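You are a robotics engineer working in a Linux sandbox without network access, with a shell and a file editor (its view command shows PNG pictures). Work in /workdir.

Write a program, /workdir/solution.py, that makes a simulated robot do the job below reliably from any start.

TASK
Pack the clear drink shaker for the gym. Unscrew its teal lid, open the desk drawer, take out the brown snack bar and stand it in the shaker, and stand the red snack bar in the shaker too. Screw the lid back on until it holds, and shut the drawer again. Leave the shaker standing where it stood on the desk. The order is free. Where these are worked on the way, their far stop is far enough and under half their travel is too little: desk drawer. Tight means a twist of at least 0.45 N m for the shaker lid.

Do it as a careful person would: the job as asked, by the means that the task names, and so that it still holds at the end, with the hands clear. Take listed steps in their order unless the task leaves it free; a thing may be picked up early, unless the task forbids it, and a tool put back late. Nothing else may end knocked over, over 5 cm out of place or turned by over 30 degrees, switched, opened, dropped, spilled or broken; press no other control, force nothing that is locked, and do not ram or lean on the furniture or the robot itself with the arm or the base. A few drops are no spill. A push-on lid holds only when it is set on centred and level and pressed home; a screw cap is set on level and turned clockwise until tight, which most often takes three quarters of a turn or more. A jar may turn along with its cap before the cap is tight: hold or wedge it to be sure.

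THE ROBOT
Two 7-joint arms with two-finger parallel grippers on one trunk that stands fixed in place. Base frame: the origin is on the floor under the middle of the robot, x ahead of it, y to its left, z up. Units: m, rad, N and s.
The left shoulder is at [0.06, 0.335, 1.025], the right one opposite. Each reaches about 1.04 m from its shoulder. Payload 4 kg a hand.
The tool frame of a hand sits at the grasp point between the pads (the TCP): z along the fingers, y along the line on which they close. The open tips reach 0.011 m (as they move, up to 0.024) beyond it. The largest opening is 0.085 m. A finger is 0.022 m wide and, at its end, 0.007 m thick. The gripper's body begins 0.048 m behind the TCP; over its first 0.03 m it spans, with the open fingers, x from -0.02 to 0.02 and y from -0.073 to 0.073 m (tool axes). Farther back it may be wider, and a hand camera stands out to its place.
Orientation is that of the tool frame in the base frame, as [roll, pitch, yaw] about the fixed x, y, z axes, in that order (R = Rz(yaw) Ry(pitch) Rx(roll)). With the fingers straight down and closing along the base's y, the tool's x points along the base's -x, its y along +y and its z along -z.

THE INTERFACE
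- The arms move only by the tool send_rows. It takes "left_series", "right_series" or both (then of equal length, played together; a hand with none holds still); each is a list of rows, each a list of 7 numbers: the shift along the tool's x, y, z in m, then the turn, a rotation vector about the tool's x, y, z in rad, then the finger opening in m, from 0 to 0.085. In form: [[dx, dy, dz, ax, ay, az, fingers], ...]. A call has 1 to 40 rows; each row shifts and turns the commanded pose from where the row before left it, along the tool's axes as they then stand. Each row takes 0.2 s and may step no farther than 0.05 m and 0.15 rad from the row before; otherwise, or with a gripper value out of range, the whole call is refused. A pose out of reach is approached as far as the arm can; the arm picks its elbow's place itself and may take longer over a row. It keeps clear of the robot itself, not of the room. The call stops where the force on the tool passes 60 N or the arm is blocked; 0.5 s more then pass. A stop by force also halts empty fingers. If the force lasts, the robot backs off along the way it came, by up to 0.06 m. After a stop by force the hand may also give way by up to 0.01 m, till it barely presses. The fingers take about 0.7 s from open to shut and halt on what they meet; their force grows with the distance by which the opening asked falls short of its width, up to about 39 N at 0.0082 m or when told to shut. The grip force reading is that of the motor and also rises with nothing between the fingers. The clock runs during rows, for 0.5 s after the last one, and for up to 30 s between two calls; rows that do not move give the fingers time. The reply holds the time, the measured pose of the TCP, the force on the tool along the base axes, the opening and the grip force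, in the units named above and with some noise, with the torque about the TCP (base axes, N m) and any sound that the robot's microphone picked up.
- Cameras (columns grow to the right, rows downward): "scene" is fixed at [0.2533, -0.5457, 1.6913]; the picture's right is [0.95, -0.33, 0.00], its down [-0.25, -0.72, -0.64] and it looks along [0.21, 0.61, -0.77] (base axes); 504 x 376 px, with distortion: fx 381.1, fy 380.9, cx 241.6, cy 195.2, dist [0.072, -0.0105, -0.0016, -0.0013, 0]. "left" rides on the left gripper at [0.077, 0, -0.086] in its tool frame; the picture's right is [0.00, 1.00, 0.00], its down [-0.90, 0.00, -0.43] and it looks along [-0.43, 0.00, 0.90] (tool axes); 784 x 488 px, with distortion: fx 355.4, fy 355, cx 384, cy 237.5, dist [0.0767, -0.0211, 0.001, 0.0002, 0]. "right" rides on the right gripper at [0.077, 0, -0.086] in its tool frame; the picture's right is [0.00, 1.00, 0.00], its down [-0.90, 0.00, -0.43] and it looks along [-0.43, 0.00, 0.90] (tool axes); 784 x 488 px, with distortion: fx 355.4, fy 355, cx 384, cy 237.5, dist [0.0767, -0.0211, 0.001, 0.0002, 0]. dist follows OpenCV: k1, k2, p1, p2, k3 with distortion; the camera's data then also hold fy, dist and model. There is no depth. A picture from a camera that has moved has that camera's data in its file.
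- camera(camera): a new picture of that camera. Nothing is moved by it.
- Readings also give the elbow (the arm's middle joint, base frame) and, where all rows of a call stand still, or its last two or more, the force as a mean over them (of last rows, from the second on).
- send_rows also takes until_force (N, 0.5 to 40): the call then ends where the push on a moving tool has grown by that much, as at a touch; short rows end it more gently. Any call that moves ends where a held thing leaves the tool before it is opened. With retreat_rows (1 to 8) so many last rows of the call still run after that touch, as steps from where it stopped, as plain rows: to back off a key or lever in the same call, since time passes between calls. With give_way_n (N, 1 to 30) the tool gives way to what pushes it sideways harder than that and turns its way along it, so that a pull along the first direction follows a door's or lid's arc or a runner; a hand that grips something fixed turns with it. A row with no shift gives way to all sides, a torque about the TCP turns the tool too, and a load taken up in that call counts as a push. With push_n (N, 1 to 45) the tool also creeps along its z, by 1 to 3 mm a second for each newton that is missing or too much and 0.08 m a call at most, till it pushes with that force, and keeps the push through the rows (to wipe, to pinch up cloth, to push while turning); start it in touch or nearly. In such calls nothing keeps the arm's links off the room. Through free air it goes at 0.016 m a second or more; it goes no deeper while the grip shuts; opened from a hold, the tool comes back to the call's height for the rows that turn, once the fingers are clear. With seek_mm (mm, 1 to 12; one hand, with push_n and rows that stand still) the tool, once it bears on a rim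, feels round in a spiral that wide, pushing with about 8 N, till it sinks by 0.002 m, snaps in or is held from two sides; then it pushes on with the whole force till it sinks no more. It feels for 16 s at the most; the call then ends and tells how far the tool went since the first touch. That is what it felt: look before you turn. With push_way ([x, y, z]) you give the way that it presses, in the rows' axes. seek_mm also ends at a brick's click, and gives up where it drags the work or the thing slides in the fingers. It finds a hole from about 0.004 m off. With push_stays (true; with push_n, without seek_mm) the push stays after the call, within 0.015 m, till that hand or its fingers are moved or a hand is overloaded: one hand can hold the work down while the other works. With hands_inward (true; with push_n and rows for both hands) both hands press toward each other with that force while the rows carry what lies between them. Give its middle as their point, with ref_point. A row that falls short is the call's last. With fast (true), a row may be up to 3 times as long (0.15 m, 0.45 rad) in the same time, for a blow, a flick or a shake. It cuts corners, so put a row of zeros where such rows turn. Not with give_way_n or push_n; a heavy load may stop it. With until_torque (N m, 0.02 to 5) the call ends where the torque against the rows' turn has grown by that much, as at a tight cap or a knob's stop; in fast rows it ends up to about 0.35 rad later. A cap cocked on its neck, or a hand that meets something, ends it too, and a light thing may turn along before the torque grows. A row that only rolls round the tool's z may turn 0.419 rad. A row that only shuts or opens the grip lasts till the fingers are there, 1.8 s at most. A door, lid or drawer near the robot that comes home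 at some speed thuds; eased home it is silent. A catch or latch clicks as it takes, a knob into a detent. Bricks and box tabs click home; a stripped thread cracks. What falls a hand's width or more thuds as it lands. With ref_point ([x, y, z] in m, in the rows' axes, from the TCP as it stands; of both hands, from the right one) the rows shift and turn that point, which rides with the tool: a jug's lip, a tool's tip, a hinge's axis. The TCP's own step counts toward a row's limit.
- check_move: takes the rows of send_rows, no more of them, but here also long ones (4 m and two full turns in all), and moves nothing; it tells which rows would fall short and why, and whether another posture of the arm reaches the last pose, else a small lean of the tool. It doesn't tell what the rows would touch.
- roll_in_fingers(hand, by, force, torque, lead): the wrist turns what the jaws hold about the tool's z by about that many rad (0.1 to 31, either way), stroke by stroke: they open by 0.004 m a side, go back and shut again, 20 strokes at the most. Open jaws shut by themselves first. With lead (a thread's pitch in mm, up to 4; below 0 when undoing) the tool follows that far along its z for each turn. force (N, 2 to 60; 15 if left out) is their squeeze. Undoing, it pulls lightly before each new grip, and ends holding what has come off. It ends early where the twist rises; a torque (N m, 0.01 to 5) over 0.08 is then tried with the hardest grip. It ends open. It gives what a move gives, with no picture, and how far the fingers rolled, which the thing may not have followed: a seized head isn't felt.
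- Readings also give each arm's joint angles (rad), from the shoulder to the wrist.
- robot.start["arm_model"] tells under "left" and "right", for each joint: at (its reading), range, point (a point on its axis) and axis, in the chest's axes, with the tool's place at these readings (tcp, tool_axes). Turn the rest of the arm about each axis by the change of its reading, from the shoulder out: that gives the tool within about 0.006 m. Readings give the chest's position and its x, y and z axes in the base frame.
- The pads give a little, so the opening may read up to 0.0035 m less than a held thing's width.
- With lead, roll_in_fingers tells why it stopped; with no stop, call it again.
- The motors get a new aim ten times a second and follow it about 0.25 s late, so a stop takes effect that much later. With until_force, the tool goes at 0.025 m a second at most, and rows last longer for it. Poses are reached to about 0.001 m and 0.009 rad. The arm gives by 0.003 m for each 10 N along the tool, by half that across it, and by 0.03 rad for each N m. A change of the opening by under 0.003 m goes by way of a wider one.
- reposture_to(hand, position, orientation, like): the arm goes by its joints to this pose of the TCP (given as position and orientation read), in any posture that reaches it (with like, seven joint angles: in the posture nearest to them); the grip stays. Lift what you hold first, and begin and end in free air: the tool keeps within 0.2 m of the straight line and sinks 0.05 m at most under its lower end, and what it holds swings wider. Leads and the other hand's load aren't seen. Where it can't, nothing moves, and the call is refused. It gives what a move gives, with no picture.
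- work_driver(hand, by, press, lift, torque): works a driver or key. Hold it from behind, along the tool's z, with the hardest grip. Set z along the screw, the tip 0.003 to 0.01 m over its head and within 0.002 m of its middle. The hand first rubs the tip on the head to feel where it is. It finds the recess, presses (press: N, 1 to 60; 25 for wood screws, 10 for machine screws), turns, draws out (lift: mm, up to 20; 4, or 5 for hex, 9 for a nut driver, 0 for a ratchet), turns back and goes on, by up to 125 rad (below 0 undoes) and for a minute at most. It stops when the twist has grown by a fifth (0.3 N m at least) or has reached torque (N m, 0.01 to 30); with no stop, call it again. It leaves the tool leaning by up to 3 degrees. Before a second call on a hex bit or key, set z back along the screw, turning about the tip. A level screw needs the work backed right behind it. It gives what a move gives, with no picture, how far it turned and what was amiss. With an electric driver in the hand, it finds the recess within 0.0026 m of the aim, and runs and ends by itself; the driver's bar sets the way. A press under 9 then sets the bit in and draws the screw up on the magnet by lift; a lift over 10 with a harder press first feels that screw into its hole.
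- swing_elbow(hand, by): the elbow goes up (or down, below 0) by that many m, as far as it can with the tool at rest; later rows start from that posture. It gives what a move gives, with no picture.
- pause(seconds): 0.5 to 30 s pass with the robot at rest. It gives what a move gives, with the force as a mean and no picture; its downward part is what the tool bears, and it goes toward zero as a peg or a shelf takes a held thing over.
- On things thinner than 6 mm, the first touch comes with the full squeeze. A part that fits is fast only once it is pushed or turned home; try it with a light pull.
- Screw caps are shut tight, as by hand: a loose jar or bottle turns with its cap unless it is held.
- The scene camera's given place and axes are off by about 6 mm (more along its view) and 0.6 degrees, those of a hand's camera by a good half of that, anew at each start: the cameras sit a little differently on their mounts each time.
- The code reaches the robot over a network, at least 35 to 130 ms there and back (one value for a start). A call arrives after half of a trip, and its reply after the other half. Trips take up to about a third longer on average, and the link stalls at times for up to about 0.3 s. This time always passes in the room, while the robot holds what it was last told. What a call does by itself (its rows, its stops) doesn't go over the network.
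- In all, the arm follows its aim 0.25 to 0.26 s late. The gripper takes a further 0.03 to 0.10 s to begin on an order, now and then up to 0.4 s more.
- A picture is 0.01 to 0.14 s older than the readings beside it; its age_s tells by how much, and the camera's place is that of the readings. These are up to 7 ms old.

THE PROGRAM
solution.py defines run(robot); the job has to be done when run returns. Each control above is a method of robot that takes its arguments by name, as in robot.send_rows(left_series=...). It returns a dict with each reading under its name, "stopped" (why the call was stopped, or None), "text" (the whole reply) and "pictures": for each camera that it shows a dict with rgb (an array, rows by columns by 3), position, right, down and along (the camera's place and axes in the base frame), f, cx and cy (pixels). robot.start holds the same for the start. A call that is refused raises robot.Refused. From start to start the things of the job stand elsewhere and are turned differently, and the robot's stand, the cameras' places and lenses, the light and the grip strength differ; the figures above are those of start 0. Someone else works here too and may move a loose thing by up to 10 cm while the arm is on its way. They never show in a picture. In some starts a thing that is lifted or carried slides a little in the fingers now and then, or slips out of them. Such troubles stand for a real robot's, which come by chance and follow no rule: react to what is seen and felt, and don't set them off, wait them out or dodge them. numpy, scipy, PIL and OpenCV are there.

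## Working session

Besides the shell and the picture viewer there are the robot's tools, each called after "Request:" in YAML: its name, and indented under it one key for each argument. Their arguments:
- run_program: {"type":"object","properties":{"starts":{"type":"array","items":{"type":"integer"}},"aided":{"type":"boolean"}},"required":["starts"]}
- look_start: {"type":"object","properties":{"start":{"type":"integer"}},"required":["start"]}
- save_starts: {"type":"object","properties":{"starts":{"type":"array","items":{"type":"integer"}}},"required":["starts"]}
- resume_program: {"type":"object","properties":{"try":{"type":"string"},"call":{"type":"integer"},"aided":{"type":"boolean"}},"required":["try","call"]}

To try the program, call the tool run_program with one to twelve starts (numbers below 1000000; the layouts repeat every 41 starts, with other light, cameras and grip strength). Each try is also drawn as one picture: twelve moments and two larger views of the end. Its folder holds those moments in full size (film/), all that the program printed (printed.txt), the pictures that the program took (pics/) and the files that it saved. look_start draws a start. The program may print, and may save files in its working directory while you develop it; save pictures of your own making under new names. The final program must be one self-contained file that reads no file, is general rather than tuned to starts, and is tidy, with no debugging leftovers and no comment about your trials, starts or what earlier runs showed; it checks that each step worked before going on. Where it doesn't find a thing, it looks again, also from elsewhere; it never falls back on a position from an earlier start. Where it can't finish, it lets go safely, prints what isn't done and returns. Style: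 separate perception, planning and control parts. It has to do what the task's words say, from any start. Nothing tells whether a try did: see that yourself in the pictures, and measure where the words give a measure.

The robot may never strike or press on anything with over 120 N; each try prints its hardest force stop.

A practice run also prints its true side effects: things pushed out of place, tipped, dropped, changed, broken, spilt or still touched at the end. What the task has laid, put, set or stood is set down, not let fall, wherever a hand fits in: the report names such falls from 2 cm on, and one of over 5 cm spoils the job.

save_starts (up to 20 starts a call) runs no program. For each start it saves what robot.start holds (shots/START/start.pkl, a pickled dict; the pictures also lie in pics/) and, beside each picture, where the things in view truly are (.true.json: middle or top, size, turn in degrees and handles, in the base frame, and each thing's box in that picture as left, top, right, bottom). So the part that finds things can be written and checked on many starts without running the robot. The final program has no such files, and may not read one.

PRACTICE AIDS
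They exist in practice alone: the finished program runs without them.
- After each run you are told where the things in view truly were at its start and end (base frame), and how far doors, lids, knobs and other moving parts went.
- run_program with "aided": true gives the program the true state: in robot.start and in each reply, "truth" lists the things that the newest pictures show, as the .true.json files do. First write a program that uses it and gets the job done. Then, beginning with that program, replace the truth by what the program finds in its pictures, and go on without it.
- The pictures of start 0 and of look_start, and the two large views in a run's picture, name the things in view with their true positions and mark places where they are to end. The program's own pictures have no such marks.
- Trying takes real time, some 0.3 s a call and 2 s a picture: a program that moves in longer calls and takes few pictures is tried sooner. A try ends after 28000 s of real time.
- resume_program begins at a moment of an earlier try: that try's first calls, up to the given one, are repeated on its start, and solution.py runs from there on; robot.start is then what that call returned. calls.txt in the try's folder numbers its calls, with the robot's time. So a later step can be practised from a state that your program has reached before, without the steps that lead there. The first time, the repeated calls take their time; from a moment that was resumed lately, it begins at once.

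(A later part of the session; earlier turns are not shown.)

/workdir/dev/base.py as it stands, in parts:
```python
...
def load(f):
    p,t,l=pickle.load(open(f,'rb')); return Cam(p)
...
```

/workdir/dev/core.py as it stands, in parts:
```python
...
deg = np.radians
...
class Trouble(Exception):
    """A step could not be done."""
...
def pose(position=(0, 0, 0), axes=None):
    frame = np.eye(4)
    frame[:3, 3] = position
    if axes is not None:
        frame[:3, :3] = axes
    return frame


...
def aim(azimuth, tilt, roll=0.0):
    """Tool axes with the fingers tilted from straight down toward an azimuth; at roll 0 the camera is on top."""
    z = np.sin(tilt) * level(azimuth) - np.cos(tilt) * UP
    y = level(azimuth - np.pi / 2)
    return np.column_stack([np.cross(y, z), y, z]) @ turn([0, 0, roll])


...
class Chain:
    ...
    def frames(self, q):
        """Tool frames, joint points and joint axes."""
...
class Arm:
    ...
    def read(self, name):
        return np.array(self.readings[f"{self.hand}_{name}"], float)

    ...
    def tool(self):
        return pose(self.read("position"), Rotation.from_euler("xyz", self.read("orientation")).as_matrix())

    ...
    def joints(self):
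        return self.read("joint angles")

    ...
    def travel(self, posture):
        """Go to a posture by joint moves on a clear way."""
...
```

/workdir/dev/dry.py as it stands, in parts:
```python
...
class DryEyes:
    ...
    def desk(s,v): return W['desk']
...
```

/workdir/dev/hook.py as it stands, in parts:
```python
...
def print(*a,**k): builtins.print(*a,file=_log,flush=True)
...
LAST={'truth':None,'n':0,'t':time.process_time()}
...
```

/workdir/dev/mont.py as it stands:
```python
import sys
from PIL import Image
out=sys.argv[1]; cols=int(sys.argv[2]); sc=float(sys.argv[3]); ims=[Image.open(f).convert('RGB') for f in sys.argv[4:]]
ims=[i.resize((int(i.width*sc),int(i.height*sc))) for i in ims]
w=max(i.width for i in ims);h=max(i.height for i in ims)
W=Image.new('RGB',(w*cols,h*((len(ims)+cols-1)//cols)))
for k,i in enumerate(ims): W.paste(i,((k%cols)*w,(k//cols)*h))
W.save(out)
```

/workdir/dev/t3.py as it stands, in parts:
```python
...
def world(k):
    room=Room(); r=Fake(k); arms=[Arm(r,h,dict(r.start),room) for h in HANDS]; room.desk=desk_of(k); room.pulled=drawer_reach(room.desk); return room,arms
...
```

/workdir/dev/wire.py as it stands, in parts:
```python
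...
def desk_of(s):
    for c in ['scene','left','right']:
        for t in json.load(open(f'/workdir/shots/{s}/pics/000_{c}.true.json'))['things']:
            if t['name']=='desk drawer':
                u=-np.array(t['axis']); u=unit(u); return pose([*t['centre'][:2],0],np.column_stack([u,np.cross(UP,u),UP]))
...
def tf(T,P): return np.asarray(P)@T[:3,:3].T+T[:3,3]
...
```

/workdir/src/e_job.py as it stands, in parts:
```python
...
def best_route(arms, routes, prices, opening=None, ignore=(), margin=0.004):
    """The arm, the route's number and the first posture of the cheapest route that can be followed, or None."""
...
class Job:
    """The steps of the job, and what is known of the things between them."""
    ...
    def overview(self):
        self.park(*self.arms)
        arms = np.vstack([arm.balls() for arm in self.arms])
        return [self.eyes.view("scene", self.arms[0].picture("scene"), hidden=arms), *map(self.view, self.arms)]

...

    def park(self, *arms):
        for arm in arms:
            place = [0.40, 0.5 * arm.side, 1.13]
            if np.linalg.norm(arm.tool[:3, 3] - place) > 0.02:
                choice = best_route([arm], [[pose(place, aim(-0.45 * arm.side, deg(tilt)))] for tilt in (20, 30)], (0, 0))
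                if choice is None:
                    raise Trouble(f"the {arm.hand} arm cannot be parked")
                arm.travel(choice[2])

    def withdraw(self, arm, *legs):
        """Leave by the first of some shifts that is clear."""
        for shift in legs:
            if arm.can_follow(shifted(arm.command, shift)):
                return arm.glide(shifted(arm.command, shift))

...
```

View /workdir/pics/m.png

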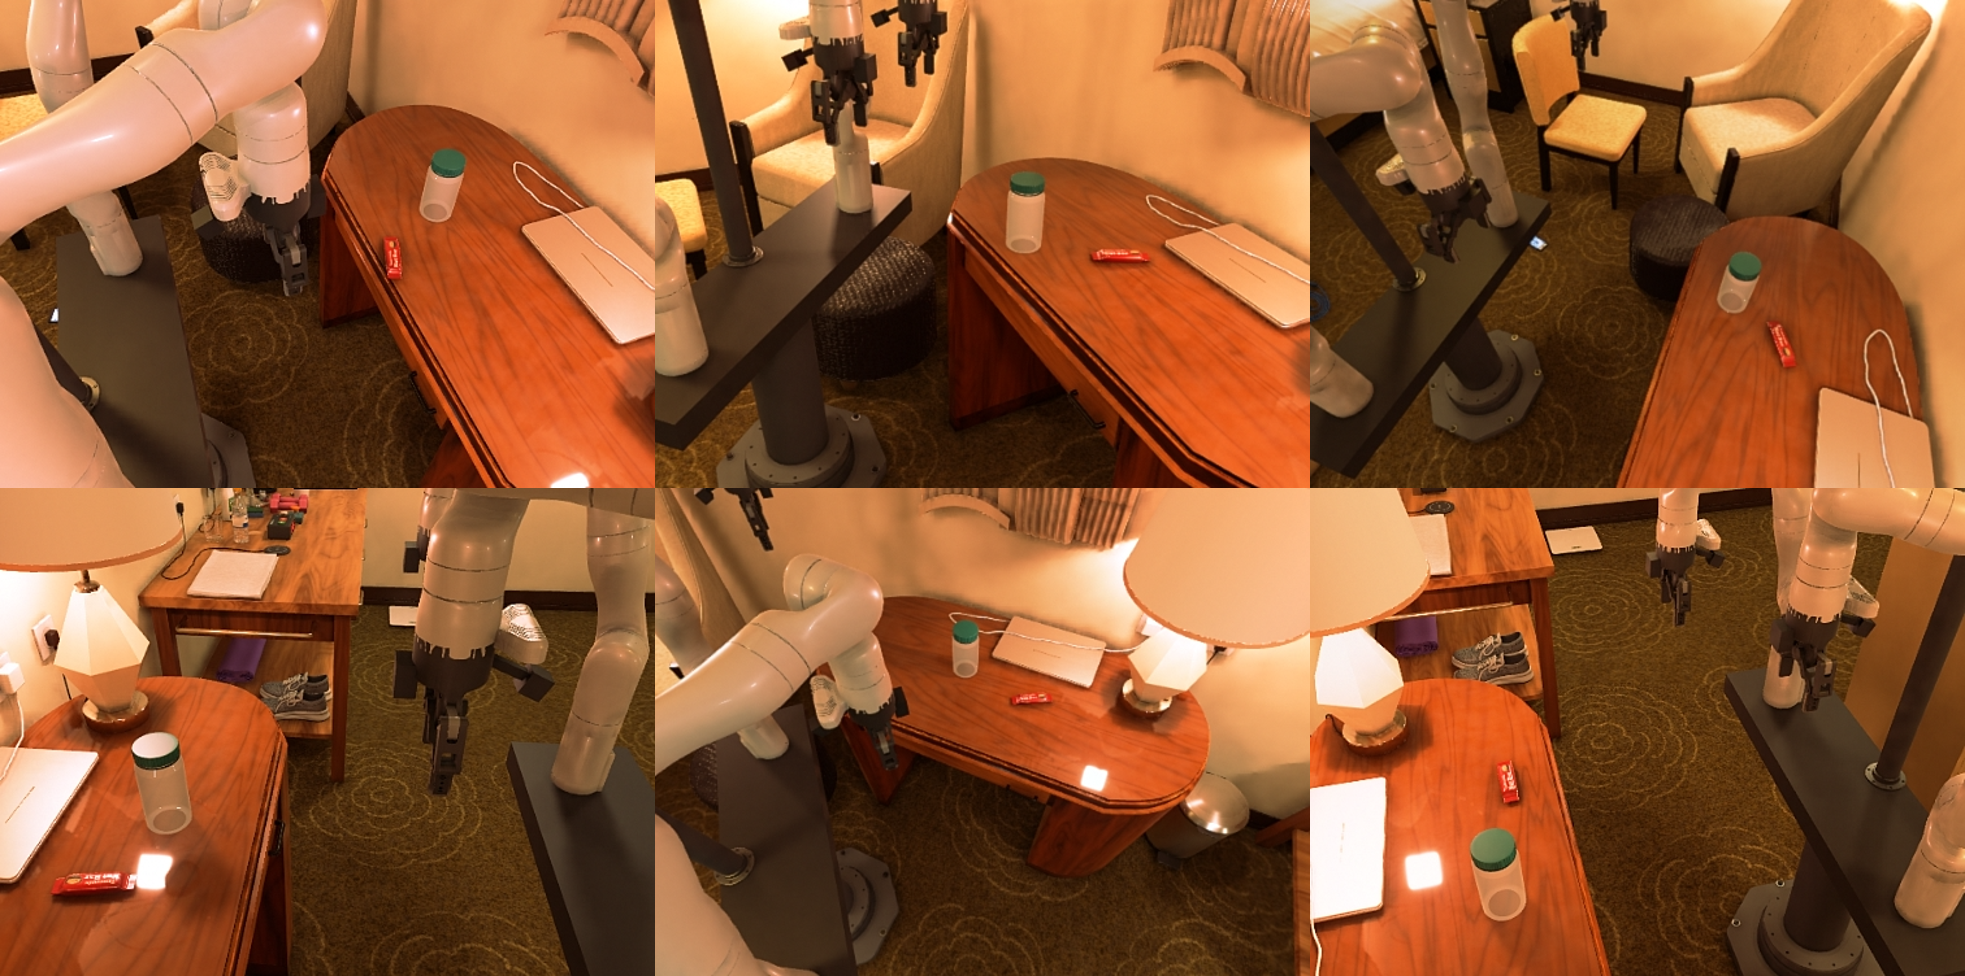

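```bash
cd /workdir/dev && sed -n 50,89p base.py; cat t3.py dry.py; python - <<'E'
from wire import *
for s in range(40):
    D=desk_of(s); st=pickle.load(open(f'/workdir/shots/{s}/start.pkl','rb')); p=st['pictures']
    print(s, D[:2,3].round(3), round(np.degrees(np.arctan2(D[1,0],D[0,0])),1), 'lamp',tf(D,[.25,-.51,0])[:2].round(2),'scene',np.round(p['scene']['position'],2), p['scene']['rgb'].shape[:2], round(p['scene']['f']), p['left']['rgb'].shape[:2], round(p['left']['f']),round(p['right']['f']))
print({k:v for k,v in p['left'].items() if k!='rgb'})
E
```

```text
            out.append([*map(float,R.T@d),*map(float,r),float(w)]); R=R@rotvec(r)
        return out
    def line(s,h,T,w=None,step=.03,turn=.12,**k):
        if w is not None: s.w[h]=w
        rows=s.rows(s.T(h),T,s.w[h],step,turn)
        for i in range(0,len(rows),40):
            r=s.take(s.r.send_rows(**{h+'_series':rows[i:i+40]},**k))
            if r['stopped']: break
        return r
    def grip(s,h,w,n=1):
        s.w[h]=w; return s.take(s.r.send_rows(**{h+'_series':[[0,0,0,0,0,0,w]]*n}))
    def jump(s,h,T,like=None):
        k={} if like is None else {'like':[float(x) for x in like]}
        return s.take(s.r.reposture_to(hand=h,position=[float(x) for x in T[:3,3]],orientation=[float(x) for x in Rot.from_matrix(T[:3,:3]).as_euler('xyz')],**k))
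    def pic(s,c,name=None):
        r=s.take(s.r.camera(camera=c)); p=r['pictures'][c]
        if name:
            cv2.imwrite(name+'.png',p['rgb'][:,:,::-1]); pickle.dump((p,r.get('truth'),{k:v for k,v in s.last.items() if k not in('pictures',)}),open(name+'.pkl','wb'))
        return p
class Cam:
    def __init__(s,p):
        s.rgb=p['rgb']; s.p=np.array(p['position'],float)
        s.R=np.array([p['right'],p['down'],p['along']],float)
        s.K=np.array([[p['f'],0,p['cx']],[0,p.get('fy',p['f']),p['cy']],[0,0,1.]]); s.d=np.array(p.get('dist',np.zeros(5)),float)
    def proj(s,X):
        c=(np.asarray(X,float).reshape(-1,3)-s.p)@s.R.T
        return cv2.projectPoints(c,np.zeros(3),np.zeros(3),s.K,s.d)[0].reshape(-1,2)
    def rays(s,uv):
        n=cv2.undistortPoints(np.asarray(uv,float).reshape(-1,1,2),s.K,s.d).reshape(-1,2)
        r=np.c_[n,np.ones(len(n))]@s.R; return r/np.linalg.norm(r,axis=1)[:,None]
    def on(s,uv,z,axis=2):
        r=s.rays(uv); return s.p+r*((z-s.p[axis])/r[:,axis])[:,None]
def tri(*pairs):
    A=np.zeros((3,3));b=np.zeros(3)
    for c,uv in pairs:
        r=c.rays(uv)[0]; M=np.eye(3)-np.outer(r,r); A+=M; b+=M@c.p
    return np.linalg.solve(A,b)
def load(f):
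    p,t,l=pickle.load(open(f,'rb')); return Cam(p)
def shot(s,c): return Cam(pickle.load(open(f'/workdir/shots/{s}/start.pkl','rb'))['pictures'][c])
import sys,pickle,json,time; sys.path.insert(0,'/workdir/dev')
from core import *
from wire import desk_of
class Fake:
    def __init__(s,k): s.start=pickle.load(open(f'/workdir/shots/{k}/start.pkl','rb'))
def world(k):
    room=Room(); r=Fake(k); arms=[Arm(r,h,dict(r.start),room) for h in HANDS]; room.desk=desk_of(k); room.pulled=drawer_reach(room.desk); return room,arms
def red(k):
    for c in ('scene','left','right'):
        for t in json.load(open(f'/workdir/shots/{k}/pics/000_{c}.true.json'))['things']:
            if t['name']=='snack bar' and t['centre'][2]>.75: return pose(t['centre'],turn([0,0,deg(t['yaw'])]))
if __name__=='__main__':
  for k,b in ((10,(.129,-.188,-126)),(20,(.068,-.134,90)),(5,None),(18,None)):
    room,arms=world(k); D=room.desk
    B=red(k) if b is None else D@pose([b[0]-room.pulled,b[1],.6565],turn([0,0,deg(b[2])])); sf=.78 if b is None else .646
    L=inverse(D)@B; print(k,D[:2,3],round(heading(D[:3,0]),2),room.pulled,'bar',L[:2,3].round(3),round(np.degrees(heading(L[:3,0]))))
    for a in arms:
        routes,pr=drag_routes(B,sf,-D[:3,0]); t=time.time()
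        for m in (.003,-.003):
            c,f,l=a.planner.rank(routes,pr,a.joints,finger_balls(0),margin=m); j=c.argmin(); print('  ',a.hand,m,np.isfinite(c).sum(),np.unravel_index(j,(3,5,5,2,2)).__repr__().replace('np.int64',''),c[j].round(2),round(time.time()-t,1))
        for sk in (45,55):
            g=bar_grips(B,sf,(sk,-sk)); c,f,l=a.planner.rank([[backed(x[1],.08),x[1]] for x in g],[x[2] for x in g],a.joints,finger_balls(.085),margin=.003); print('   skew',sk,np.isfinite(c).sum(),np.unravel_index(c.argmin(),(2,8,3,2,2)).__repr__().replace('np.int64',''))
"""kinematic dry run of the job on a layout"""
import sys,pickle,json,time,traceback; sys.path.insert(0,'/workdir/dev')
import core; from core import *
from wire import desk_of
from t3 import red
BROWN=json.load(open('/workdir/dev/brown.json'))
W={}
def shaker_of(k):
    for c in ('scene','left','right'):
        for t in json.load(open(f'/workdir/shots/{k}/pics/000_{c}.true.json'))['things']:
            if t['name']=='drink shaker': return pose([*t['centre'][:2],.78])
class DryEyes:
    def __init__(s,p): pass
    def view(s,*a,**k): return 1
    def desk(s,v): return W['desk']
    def shaker(s,v,room,capped,near=None): return W['job'].shaker if W['job'].shaker is not None else W['shaker']
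    def lid(s,v,room,near=None): return W['job'].lid
    def bar(s,v,room,name,surface,near=None):
        if near is not None: return near
        if name in W['job'].bars and name not in W: return W['job'].bars[name] if abs(W['job'].bars[name][2,3]-surface)<.05 else None
        b=W.pop(name)
        if name=='brown bar': b=W['desk']@pose([b[0]-room.pulled,b[1],.6565],turn([0,0,deg(b[2])]))
        return b
    def __getattr__(s,n): return lambda *a,**k: None
core.Eyes=DryEyes
def ctx(): return [f.name for f in traceback.extract_stack() if hasattr(Job,f.name)][-1]
def setq(a,q):
    T=a.chain.frames(q[None])[0][0]; r=a.readings; h=a.hand
    r[h+'_joint angles']=q; r[h+'_position']=T[:3,3]; r[h+'_orientation']=Rotation.from_matrix(T[:3,:3]).as_euler('xyz')
def move(a,*route):
    q=a.joints[None]; here=a.tool
    for g in route:
        l,s=gap(here,g)
        for sh in np.linspace(0,1,2+int(max(l/.03,s/.15)))[1:]: q,ok=a.chain.track(blend(here,g,sh)[None],q,4)
        here=g
    setq(a,q[0]); a.command=route[-1]
    if not ok[0]: print('   short',ctx(),np.round(gap(a.tool,route[-1]),3))
def feel(a,*route,step=0,angle=0,**o):
    W['calls']+=1; c=ctx(); g=route[-1]; l=gap(a.tool,g)[0]; f=o.get('until_force'); back=None
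    if c=='slide_drawer': back={5:.018,12:.02}.get(f)
    elif c=='return_shaker' and f: back=.02
    elif c=='unscrew' and f==3: back=.004
    elif c=='lay_lid_aside' and f==3: back=.008
    elif c in('seat_lid','put_down') and f: back=.01
    elif c=='drag_bar' and f==3: back=.008
    elif c=='drag_bar' and 'push_n' in o:
        j=W['job']; n=W['name']; j.note_bar(n,shifted(j.bars[n],g[:3,3]-a.tool[:3,3])); W['notes'].append('drag')
    elif 'until_torque' in o: a.readings[a.hand+'_wrist_torque']=-a.tool[:3,2]
    move(a,*route[:-1],g if back is None else blend(a.tool,g,1-back/l)); return back is not None
def fingers(a,w):
    W['calls']+=1; a.opening=w
    if w>0: a.forget()
    else:
        c=ctx(); w={'take_shaker':.079,'grip_lid':.075,'take_bar':.0333,'drag_bar':0}.get(c)
        if c=='slide_drawer': w=.012 if a.width<.04 else .026
        if c=='hand_over': w=.02 if a.width>.05 else .003; W['notes']+=['ho']*(w<.01)
    a.readings[a.hand+'_width']=w; return w
def call(a,name,**k):
    W['calls']+=1
    if name=='reposture_to': setq(a,np.array(k['like']))
    return {'stopped':None,'pictures':{'left':0,'right':0,'scene':0}}
Arm.feel,Arm.fingers,Arm.call=feel,fingers,call
_tb=Job.take_bar
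def tb(s,name): W['name']=name; return _tb(s,name)
Job.take_bar=tb
def attempt(s,step,*a):
    try: step(*a); return True
    except Trouble as t:
        W['notes'].append(f'FAIL {step.__name__}{a or ""}: {t} @'+'/'.join(f.name for f in traceback.extract_tb(t.__traceback__)[1:])); raise SystemExit
Job.attempt=attempt
class Fake:
    def __init__(s,k): s.start=pickle.load(open(f'/workdir/shots/{k}/start.pkl','rb'))
def dry(k):
    W.clear(); W.update({'desk':desk_of(k),'shaker':shaker_of(k),'red bar':red(k),'brown bar':BROWN.get(str(k),(0,-.15,30)),'calls':0,'notes':[]})
    t=time.time(); j=W['job']=Job(Fake(k)); core.print=lambda *a:None
    try: j.run()
    except SystemExit: pass
    print(k,W['calls'],'%.0fs'%(time.time()-t),*W['notes'],flush=True); return j
if __name__=='__main__':
    for k in sys.argv[1:]: dry(int(k))
0 [0.795 0.059] -0.0 lamp [ 1.04 -0.45] scene [ 0.25 -0.55  1.69] (376, 504) 381 (488, 784) 355 355
1 [ 0.895 -0.241] -0.0 lamp [ 1.14 -0.75] scene [ 0.07 -0.73  1.53] (376, 504) 326 (488, 784) 355 355
2 [0.845 0.009] -0.0 lamp [ 1.1 -0.5] scene [ 0.22 -0.65  1.47] (376, 504) 324 (488, 784) 355 355
3 [0.732 0.179] 45.0 lamp [ 1.27 -0.  ] scene [ 0.86 -0.98  1.54] (376, 504) 477 (488, 784) 355 355
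4 [0.803 0.179] 45.0 lamp [ 1.34 -0.  ] scene [ 0.7  -0.62  1.57] (376, 504) 373 (488, 784) 355 355
5 [0.895 0.059] -0.0 lamp [ 1.14 -0.45] scene [ 0.8  -0.44  1.72] (376, 504) 306 (488, 784) 355 355
6 [0.845 0.009] -0.0 lamp [ 1.1 -0.5] scene [ 0.45 -0.45  1.72] (376, 504) 356 (488, 784) 355 355
7 [0.845 0.109] -0.0 lamp [ 1.1 -0.4] scene [ 0.6  -0.58  1.69] (376, 504) 455 (488, 784) 355 355
8 [0.895 0.059] -0.0 lamp [ 1.14 -0.45] scene [ 0.64 -0.65  1.59] (376, 504) 388 (488, 784) 355 355
9 [0.845 0.059] -0.0 lamp [ 1.1  -0.45] scene [0.53 0.66 1.51] (376, 504) 442 (488, 784) 355 355
10 [0.662 0.25 ] 45.0 lamp [1.2  0.07] scene [ 0.38 -0.45  1.73] (376, 504) 295 (488, 784) 355 355
11 [0.732 0.109] 45.0 lamp [ 1.27 -0.07] scene [ 0.75 -0.42  1.73] (376, 504) 278 (488, 784) 355 355
12 [0.845 0.109] -0.0 lamp [ 1.1 -0.4] scene [0.78 0.92 1.86] (376, 504) 513 (488, 784) 355 355
13 [0.745 0.009] -0.0 lamp [ 1.  -0.5] scene [ 0.63 -0.52  1.72] (376, 504) 364 (488, 784) 355 355
14 [0.945 0.109] -0.0 lamp [ 1.19 -0.4 ] scene [ 0.79 -0.82  1.86] (376, 504) 513 (488, 784) 355 355
15 [0.895 0.059] -0.0 lamp [ 1.14 -0.45] scene [ 0.41 -0.56  1.54] (376, 504) 370 (488, 784) 355 355
16 [0.803 0.25 ] 45.0 lamp [1.34 0.07] scene [ 0.87 -0.41  1.7 ] (376, 504) 364 (488, 784) 355 355
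17 [0.845 0.109] -0.0 lamp [ 1.1 -0.4] scene [0.61 0.84 1.38] (376, 504) 459 (488, 784) 355 355
18 [0.845 0.009] -0.0 lamp [ 1.1 -0.5] scene [ 0.76 -0.8   1.43] (376, 504) 384 (488, 784) 355 355
19 [0.845 0.109] -0.0 lamp [ 1.1 -0.4] scene [ 0.23 -0.57  1.57] (376, 504) 368 (488, 784) 355 355
20 [0.591 0.603] 45.0 lamp [1.13 0.42] scene [0.01 0.92 1.63] (376, 504) 481 (488, 784) 355 355
21 [0.745 0.109] -0.0 lamp [ 1.  -0.4] scene [-0.27 -0.95  2.06] (376, 504) 513 (488, 784) 355 355
22 [0.845 0.109] -0.0 lamp [ 1.1 -0.4] scene [ 0.74 -0.79  1.94] (376, 504) 513 (488, 784) 355 355
23 [ 0.795 -0.041] -0.0 lamp [ 1.04 -0.55] scene [ 0.35 -0.66  1.63] (376, 504) 340 (488, 784) 355 355
24 [0.945 0.109] -0.0 lamp [ 1.19 -0.4 ] scene [0.78 0.82 1.48] (376, 504) 433 (488, 784) 355 355
25 [0.895 0.059] -0.0 lamp [ 1.14 -0.45] scene [0.6  1.15 1.85] (376, 504) 513 (488, 784) 355 355
26 [0.945 0.059] -0.0 lamp [ 1.19 -0.45] scene [ 0.55 -0.59  1.64] (376, 504) 441 (488, 784) 355 355
27 [0.895 0.009] -0.0 lamp [ 1.14 -0.5 ] scene [ 0.79 -0.86  1.42] (376, 504) 442 (488, 784) 355 355
28 [0.845 0.009] -0.0 lamp [ 1.1 -0.5] scene [0.54 0.67 1.55] (376, 504) 457 (488, 784) 355 355
29 [0.845 0.009] -0.0 lamp [ 1.1 -0.5] scene [ 0.77 -0.56  1.6 ] (376, 504) 306 (488, 784) 355 355
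30 [0.803 0.25 ] 45.0 lamp [1.34 0.07] scene [ 1.46 -0.58  1.65] (376, 504) 513 (488, 784) 355 355
31 [0.845 0.109] -0.0 lamp [ 1.1 -0.4] scene [ 0.72 -0.55  1.58] (376, 504) 432 (488, 784) 355 355
32 [0.895 0.059] -0.0 lamp [ 1.14 -0.45] scene [0.8  0.5  1.62] (376, 504) 487 (488, 784) 355 355
33 [0.895 0.059] -0.0 lamp [ 1.14 -0.45] scene [0.66 0.94 1.87] (376, 504) 513 (488, 784) 355 355
34 [ 0.895 -0.041] -0.0 lamp [ 1.14 -0.55] scene [ 0.15 -0.65  1.47] (376, 504) 331 (488, 784) 355 355
35 [0.895 0.109] -0.0 lamp [ 1.14 -0.4 ] scene [ 0.58 -0.67  1.53] (376, 504) 430 (488, 784) 355 355
36 [0.895 0.109] -0.0 lamp [ 1.14 -0.4 ] scene [0.63 0.59 1.61] (376, 504) 513 (488, 784) 355 355
37 [0.732 0.25 ] 45.0 lamp [1.27 0.07] scene [ 1.08 -0.33  1.51] (376, 504) 393 (488, 784) 355 355
38 [0.745 0.109] -0.0 lamp [ 1.  -0.4] scene [ 0.57 -0.8   1.9 ] (376, 504) 513 (488, 784) 355 355
39 [ 0.895 -0.041] -0.0 lamp [ 1.14 -0.55] scene [0.63 0.77 1.47] (376, 504) 490 (488, 784) 355 355
{'position': array([0.273 , 0.1367, 1.265 ]), 'right': array([-1.2e-03,  1.0e+00,  1.0e-04]), 'down': array([0.9033, 0.0011, 0.429 ]), 'along': array([ 4.290e-01,  6.000e-04, -9.033e-01]), 'f': 355.4, 'cx': 384.0, 'cy': 237.5, 'fy': 355.0, 'dist': array([ 0.0767, -0.0211,  0.001 ,  0.0002,  0.    ]), 'model': 'radial', 'age_s': 0.047}
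```

```bash
cd /workdir && python dev/mont.py pics/m.png 3 0.8 runs/018_start4/v{042,048,050,053,108,139,141,144,171,181,269,282}_*.png
```

```text
(no output)
```

View /workdir/pics/m.png

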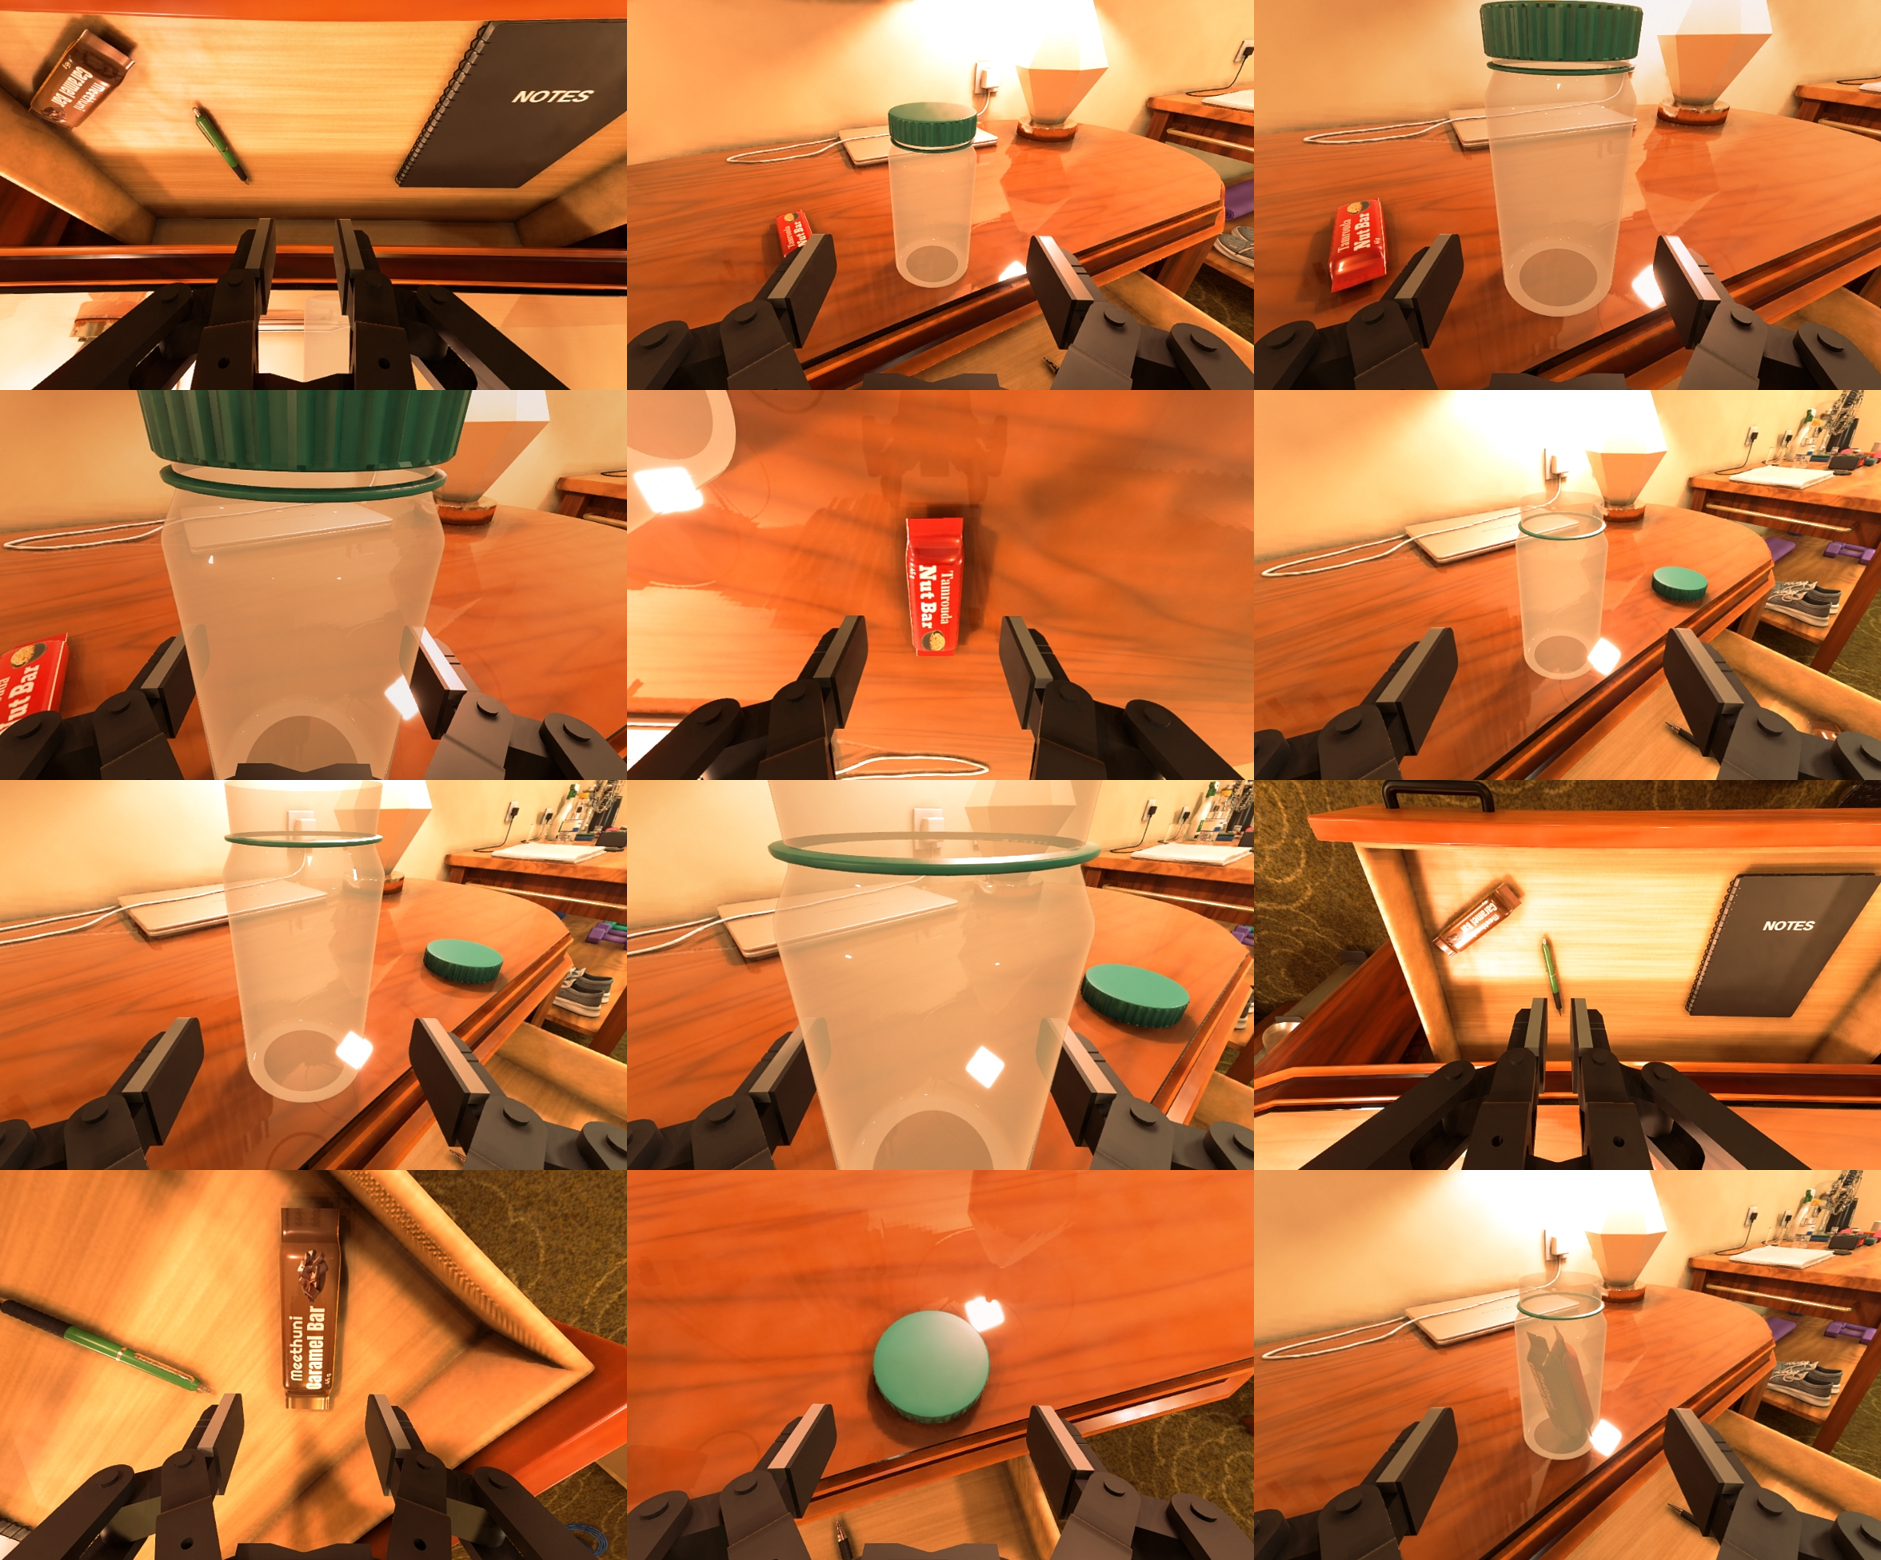

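```bash
cd /workdir && python - <<'E'
import re
s=open('src/e_job.py').read()
old=s[s.index("    def park(self, *arms):"):s.index("    def withdraw(self")]
new='''    def park(self, *arms):
        """Bring arms out of each other's way, to where their cameras overlook the desk."""
        for arm in arms:
            place = [0.42, 0.48 * arm.side, 1.18]
            if np.linalg.norm(arm.tool[:3, 3] - place) > 0.02:
                poses = [[pose(place, aim(-deg(35) * arm.side, deg(tilt), np.pi))] for tilt in (18, 24)]
                choice = best_route([arm], poses, (0, 0))
                if choice is None:
                    raise Trouble(f"the {arm.hand} arm cannot be parked")
                arm.travel(choice[2])

'''
s=s.replace(old,new)
open('src/e_job.py','w').write(s)
E
cat > dev/x4.py <<'E'
def run(robot):
    try:
        j=LAST['job']=Job(robot); j.overview(); print([a.joints.round(2) for a in j.arms])
    except Exception: print(traceback.format_exc())
E
./build stub x4; cd dev; python - <<'E'
from t3 import *
for k in (0,1,10,20):
    room,arms=world(k); arms[0].other,arms[1].other=arms[::-1]
    for arm in arms:
        place = [0.42, 0.48 * arm.side, 1.18]
        poses = [[pose(place, aim(-deg(35) * arm.side, deg(tilt), np.pi))] for tilt in (18, 24)]
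        c=best_route([arm], poses, (0, 0)); print(k,arm.hand,arm.joints.round(2),c[1],c[2].round(2), arm.chain.frames(c[2][None])[1][0,3].round(2))
E
```

```text
0 left [ 0.01  0.22 -0.49  1.34  0.1   1.61  2.66] 0 [-0.63  0.08  0.    1.39 -0.3   1.56 -1.91] [0.09 0.36 1.44]
0 right [ 0.54  0.07 -0.02  1.32  0.    1.75  2.58] 0 [-0.63  0.08  0.    1.39 -0.3   1.56 -1.91] [ 0.09 -0.35  1.44]
1 left [ 0.58  0.19 -0.12  1.26  0.02  1.69  2.45] 0 [-0.63  0.08  0.    1.39 -0.3   1.56 -1.91] [0.09 0.36 1.44]
1 right [ 1.51 -0.22  0.82  1.38  0.17  1.92  2.49] 0 [ 1.33 -0.29  1.6   1.42  0.05  1.52 -2.23] [ 0.04 -0.45  1.43]
10 left [-0.62  0.09  0.41  1.36 -0.04  1.71 -2.12] 0 [-0.63  0.08  0.    1.39 -0.3   1.56 -1.91] [0.09 0.36 1.44]
10 right [ 0.73  0.26 -0.    1.25  0.    1.63  2.41] 0 [-0.63  0.08  0.    1.39 -0.3   1.56 -1.91] [ 0.09 -0.36  1.44]
20 left [-0.43 -0.06  0.01  1.34  0.    1.86 -2.7 ] 0 [-0.63  0.08  0.    1.39 -0.3   1.56 -1.91] [0.09 0.36 1.44]
20 right [ 0.91  0.49  0.01  0.85 -0.    1.8   2.24] 0 [-0.63  0.08  0.    1.39 -0.3   1.56 -1.91] [ 0.09 -0.36  1.44]
```

Request:
run_program:
  starts: [42,44,50,51,53,54,55,61,62,71,78,80]
  aided: true

```text
start 42: the program ran to its end; ended at 22 s after 10 calls; force stops 0; side effects: none; picture: runs/022_start42/film.png
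truly, at the start (base frame, m): drink shaker middle [0.995, -0.027, 0.864], turned -72.0 degrees; desk drawer middle [0.895, -0.241, 0.661], slid to 0.0 (shut 0.0, open 0.3); snack bar middle [0.859, -0.173, 0.79], turned 100.0 degrees
truly, at the end (base frame, m): drink shaker middle [0.995, -0.027, 0.864], turned -72.0 degrees; desk drawer middle [0.895, -0.241, 0.661], slid to 0.0 (shut 0.0, open 0.3); snack bar middle [0.859, -0.173, 0.79], turned 100.0 degrees
truly, parts that move: desk drawer slides from 0 (shut) to 300 (open) mm: 0 at the start, 0 to 0 on the way, 0 at the end

start 44: the program ran to its end; ended at 34 s after 13 calls; force stops 0; side effects: none; picture: runs/022_start44/film.png
truly, at the start (base frame, m): drink shaker middle [0.559, 0.229, 0.864], turned 19.0 degrees; desk drawer middle [0.732, 0.179, 0.661], slid to 0.0 (shut 0.0, open 0.3); snack bar middle [0.78, 0.245, 0.79], turned 20.0 degrees; shaker lid middle [0.559, 0.229, 0.941], turned 19.0 degrees
truly, at the end (base frame, m): drink shaker middle [0.559, 0.229, 0.864], turned 19.0 degrees; desk drawer middle [0.732, 0.179, 0.661], slid to 0.0 (shut 0.0, open 0.3); snack bar middle [0.78, 0.245, 0.79], turned 20.0 degrees; shaker lid middle [0.559, 0.229, 0.941], turned 19.0 degrees
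truly, parts that move: desk drawer slides from 0 (shut) to 300 (open) mm: 0 at the start, 0 to 0 on the way, 0 at the end

start 50: the program ran to its end; ended at 35 s after 14 calls; force stops 0; side effects: none; picture: runs/022_start50/film.png
truly, at the start (base frame, m): drink shaker middle [0.854, -0.093, 0.864], turned -124.0 degrees; desk drawer middle [0.845, 0.059, 0.661], slid to 0.0 (shut 0.0, open 0.3); snack bar middle [0.924, 0.071, 0.79], turned 9.0 degrees
truly, at the end (base frame, m): drink shaker middle [0.854, -0.093, 0.864], turned -124.0 degrees; desk drawer middle [0.845, 0.059, 0.661], slid to 0.0 (shut 0.0, open 0.3); snack bar middle [0.924, 0.071, 0.79], turned 9.0 degrees
truly, parts that move: desk drawer slides from 0 (shut) to 300 (open) mm: 0 at the start, 0 to 0 on the way, 0 at the end

start 51: the program ran to its end; ended at 34 s after 13 calls; force stops 0; side effects: none; picture: runs/022_start51/film.png
truly, at the start (base frame, m): drink shaker middle [0.694, 0.389, 0.864], turned -121.0 degrees; desk drawer middle [0.662, 0.25, 0.661], slid to 0.0 (shut 0.0, open 0.3); snack bar middle [0.841, 0.192, 0.79], turned -15.0 degrees; shaker lid middle [0.694, 0.389, 0.941], turned -121.0 degrees
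truly, at the end (base frame, m): drink shaker middle [0.694, 0.389, 0.864], turned -121.0 degrees; desk drawer middle [0.662, 0.25, 0.661], slid to 0.0 (shut 0.0, open 0.3); snack bar middle [0.841, 0.192, 0.79], turned -15.0 degrees; shaker lid middle [0.694, 0.389, 0.941], turned -121.0 degrees
truly, parts that move: desk drawer slides from 0 (shut) to 300 (open) mm: 0 at the start, 0 to 0 on the way, 0 at the end

start 53: the program ran to its end; ended at 35 s after 14 calls; force stops 0; side effects: none; picture: runs/022_start53/film.png
truly, at the start (base frame, m): drink shaker middle [0.832, 0.164, 0.864], turned -39.0 degrees; desk drawer middle [0.845, 0.109, 0.661], slid to 0.0 (shut 0.0, open 0.3); snack bar middle [0.793, -0.144, 0.79], turned -88.0 degrees
truly, at the end (base frame, m): drink shaker middle [0.832, 0.164, 0.864], turned -39.0 degrees; desk drawer middle [0.845, 0.109, 0.661], slid to 0.0 (shut 0.0, open 0.3); snack bar middle [0.793, -0.144, 0.79], turned -88.0 degrees
truly, parts that move: desk drawer slides from 0 (shut) to 300 (open) mm: 0 at the start, 0 to 0 on the way, 0 at the end

start 54: the program ran to its end; ended at 36 s after 14 calls; force stops 0; side effects: none; picture: runs/022_start54/film.png
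truly, at the start (base frame, m): drink shaker middle [0.647, 0.298, 0.864], turned 9.0 degrees; desk drawer middle [0.745, 0.009, 0.661], slid to 0.0 (shut 0.0, open 0.3); snack bar middle [0.87, -0.229, 0.79], turned 17.0 degrees; shaker lid middle [0.647, 0.298, 0.941], turned 9.0 degrees
truly, at the end (base frame, m): drink shaker middle [0.647, 0.298, 0.864], turned 9.0 degrees; desk drawer middle [0.745, 0.009, 0.661], slid to 0.0 (shut 0.0, open 0.3); snack bar middle [0.87, -0.229, 0.79], turned 17.0 degrees; shaker lid middle [0.647, 0.298, 0.941], turned 9.0 degrees
truly, parts that move: desk drawer slides from 0 (shut) to 300 (open) mm: 0 at the start, 0 to 0 on the way, 0 at the end

start 55: the program ran to its end; ended at 35 s after 14 calls; force stops 0; side effects: none; picture: runs/022_start55/film.png
truly, at the start (base frame, m): drink shaker middle [0.972, 0.185, 0.864], turned 34.0 degrees; desk drawer middle [0.945, 0.109, 0.661], slid to 0.0 (shut 0.0, open 0.3); snack bar middle [0.837, -0.073, 0.79], turned 141.0 degrees
truly, at the end (base frame, m): drink shaker middle [0.972, 0.185, 0.864], turned 34.0 degrees; desk drawer middle [0.945, 0.109, 0.661], slid to 0.0 (shut 0.0, open 0.3); snack bar middle [0.837, -0.073, 0.79], turned 141.0 degrees
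truly, parts that move: desk drawer slides from 0 (shut) to 300 (open) mm: 0 at the start, 0 to 0 on the way, 0 at the end

start 61: the program ran to its end; ended at 19 s after 9 calls; force stops 0; side effects: none; picture: runs/022_start61/film.png
truly, at the start (base frame, m): drink shaker middle [0.506, 0.764, 0.864], turned 84.0 degrees; desk drawer middle [0.591, 0.604, 0.661], slid to 0.0 (shut 0.0, open 0.3); snack bar middle [0.7, 0.697, 0.79], turned 133.0 degrees
truly, at the end (base frame, m): drink shaker middle [0.506, 0.764, 0.864], turned 84.0 degrees; desk drawer middle [0.591, 0.604, 0.661], slid to 0.0 (shut 0.0, open 0.3); snack bar middle [0.7, 0.697, 0.79], turned 133.0 degrees; shaker lid middle [0.506, 0.764, 0.941], turned 84.0 degrees
truly, parts that move: desk drawer slides from 0 (shut) to 300 (open) mm: 0 at the start, 0 to 0 on the way, 0 at the end

start 62: the program ran to its end; ended at 19 s after 9 calls; force stops 0; side effects: none; picture: runs/022_start62/film.png
truly, at the start (base frame, m): drink shaker middle [0.902, 0.203, 0.864], turned -143.0 degrees; desk drawer middle [0.745, 0.109, 0.661], slid to 0.0 (shut 0.0, open 0.3); snack bar middle [0.795, -0.013, 0.79], turned 118.0 degrees
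truly, at the end (base frame, m): drink shaker middle [0.902, 0.203, 0.864], turned -143.0 degrees; desk drawer middle [0.745, 0.109, 0.661], slid to 0.0 (shut 0.0, open 0.3); snack bar middle [0.795, -0.013, 0.79], turned 118.0 degrees
truly, parts that move: desk drawer slides from 0 (shut) to 300 (open) mm: 0 at the start, 0 to 0 on the way, 0 at the end

start 71: the program ran to its end; ended at 35 s after 14 calls; force stops 0; side effects: none; picture: runs/022_start71/film.png
truly, at the start (base frame, m): drink shaker middle [0.86, 0.235, 0.864], turned -152.0 degrees; desk drawer middle [0.803, 0.25, 0.661], slid to 0.0 (shut 0.0, open 0.3); snack bar middle [0.856, 0.414, 0.79], turned 144.0 degrees
truly, at the end (base frame, m): drink shaker middle [0.86, 0.235, 0.864], turned -152.0 degrees; desk drawer middle [0.803, 0.25, 0.661], slid to 0.0 (shut 0.0, open 0.3); snack bar middle [0.856, 0.414, 0.79], turned 144.0 degrees
truly, parts that move: desk drawer slides from 0 (shut) to 300 (open) mm: 0 at the start, 0 to 0 on the way, 0 at the end

start 78: the program ran to its end; ended at 35 s after 14 calls; force stops 0; side effects: none; picture: runs/022_start78/film.png
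truly, at the start (base frame, m): drink shaker middle [0.738, 0.185, 0.864], turned -31.0 degrees; desk drawer middle [0.732, 0.25, 0.661], slid to 0.0 (shut 0.0, open 0.3); snack bar middle [0.839, 0.268, 0.79], turned -45.0 degrees
truly, at the end (base frame, m): drink shaker middle [0.738, 0.185, 0.864], turned -31.0 degrees; desk drawer middle [0.732, 0.25, 0.661], slid to 0.0 (shut 0.0, open 0.3); snack bar middle [0.839, 0.268, 0.79], turned -45.0 degrees
truly, parts that move: desk drawer slides from 0 (shut) to 300 (open) mm: 0 at the start, 0 to 0 on the way, 0 at the end

start 80: the program ran to its end; ended at 34 s after 13 calls; force stops 0; side effects: none; picture: runs/022_start80/film.png
truly, at the start (base frame, m): drink shaker middle [0.895, 0.181, 0.864], turned -92.0 degrees; desk drawer middle [0.895, -0.041, 0.661], slid to 0.0 (shut 0.0, open 0.3); snack bar middle [0.91, -0.097, 0.79], turned 53.0 degrees
truly, at the end (base frame, m): drink shaker middle [0.895, 0.181, 0.864], turned -92.0 degrees; desk drawer middle [0.895, -0.041, 0.661], slid to 0.0 (shut 0.0, open 0.3); snack bar middle [0.91, -0.097, 0.79], turned 53.0 degrees
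truly, parts that move: desk drawer slides from 0 (shut) to 300 (open) mm: 0 at the start, 0 to 0 on the way, 0 at the end
```

```bash
cd /workdir && python dev/mont.py pics/m.png 4 0.6 $(for s in 42 44 50 54 61 71; do ls runs/022_start$s/v*_{left,right}_*.png; done)
```

```text
(no output)
```

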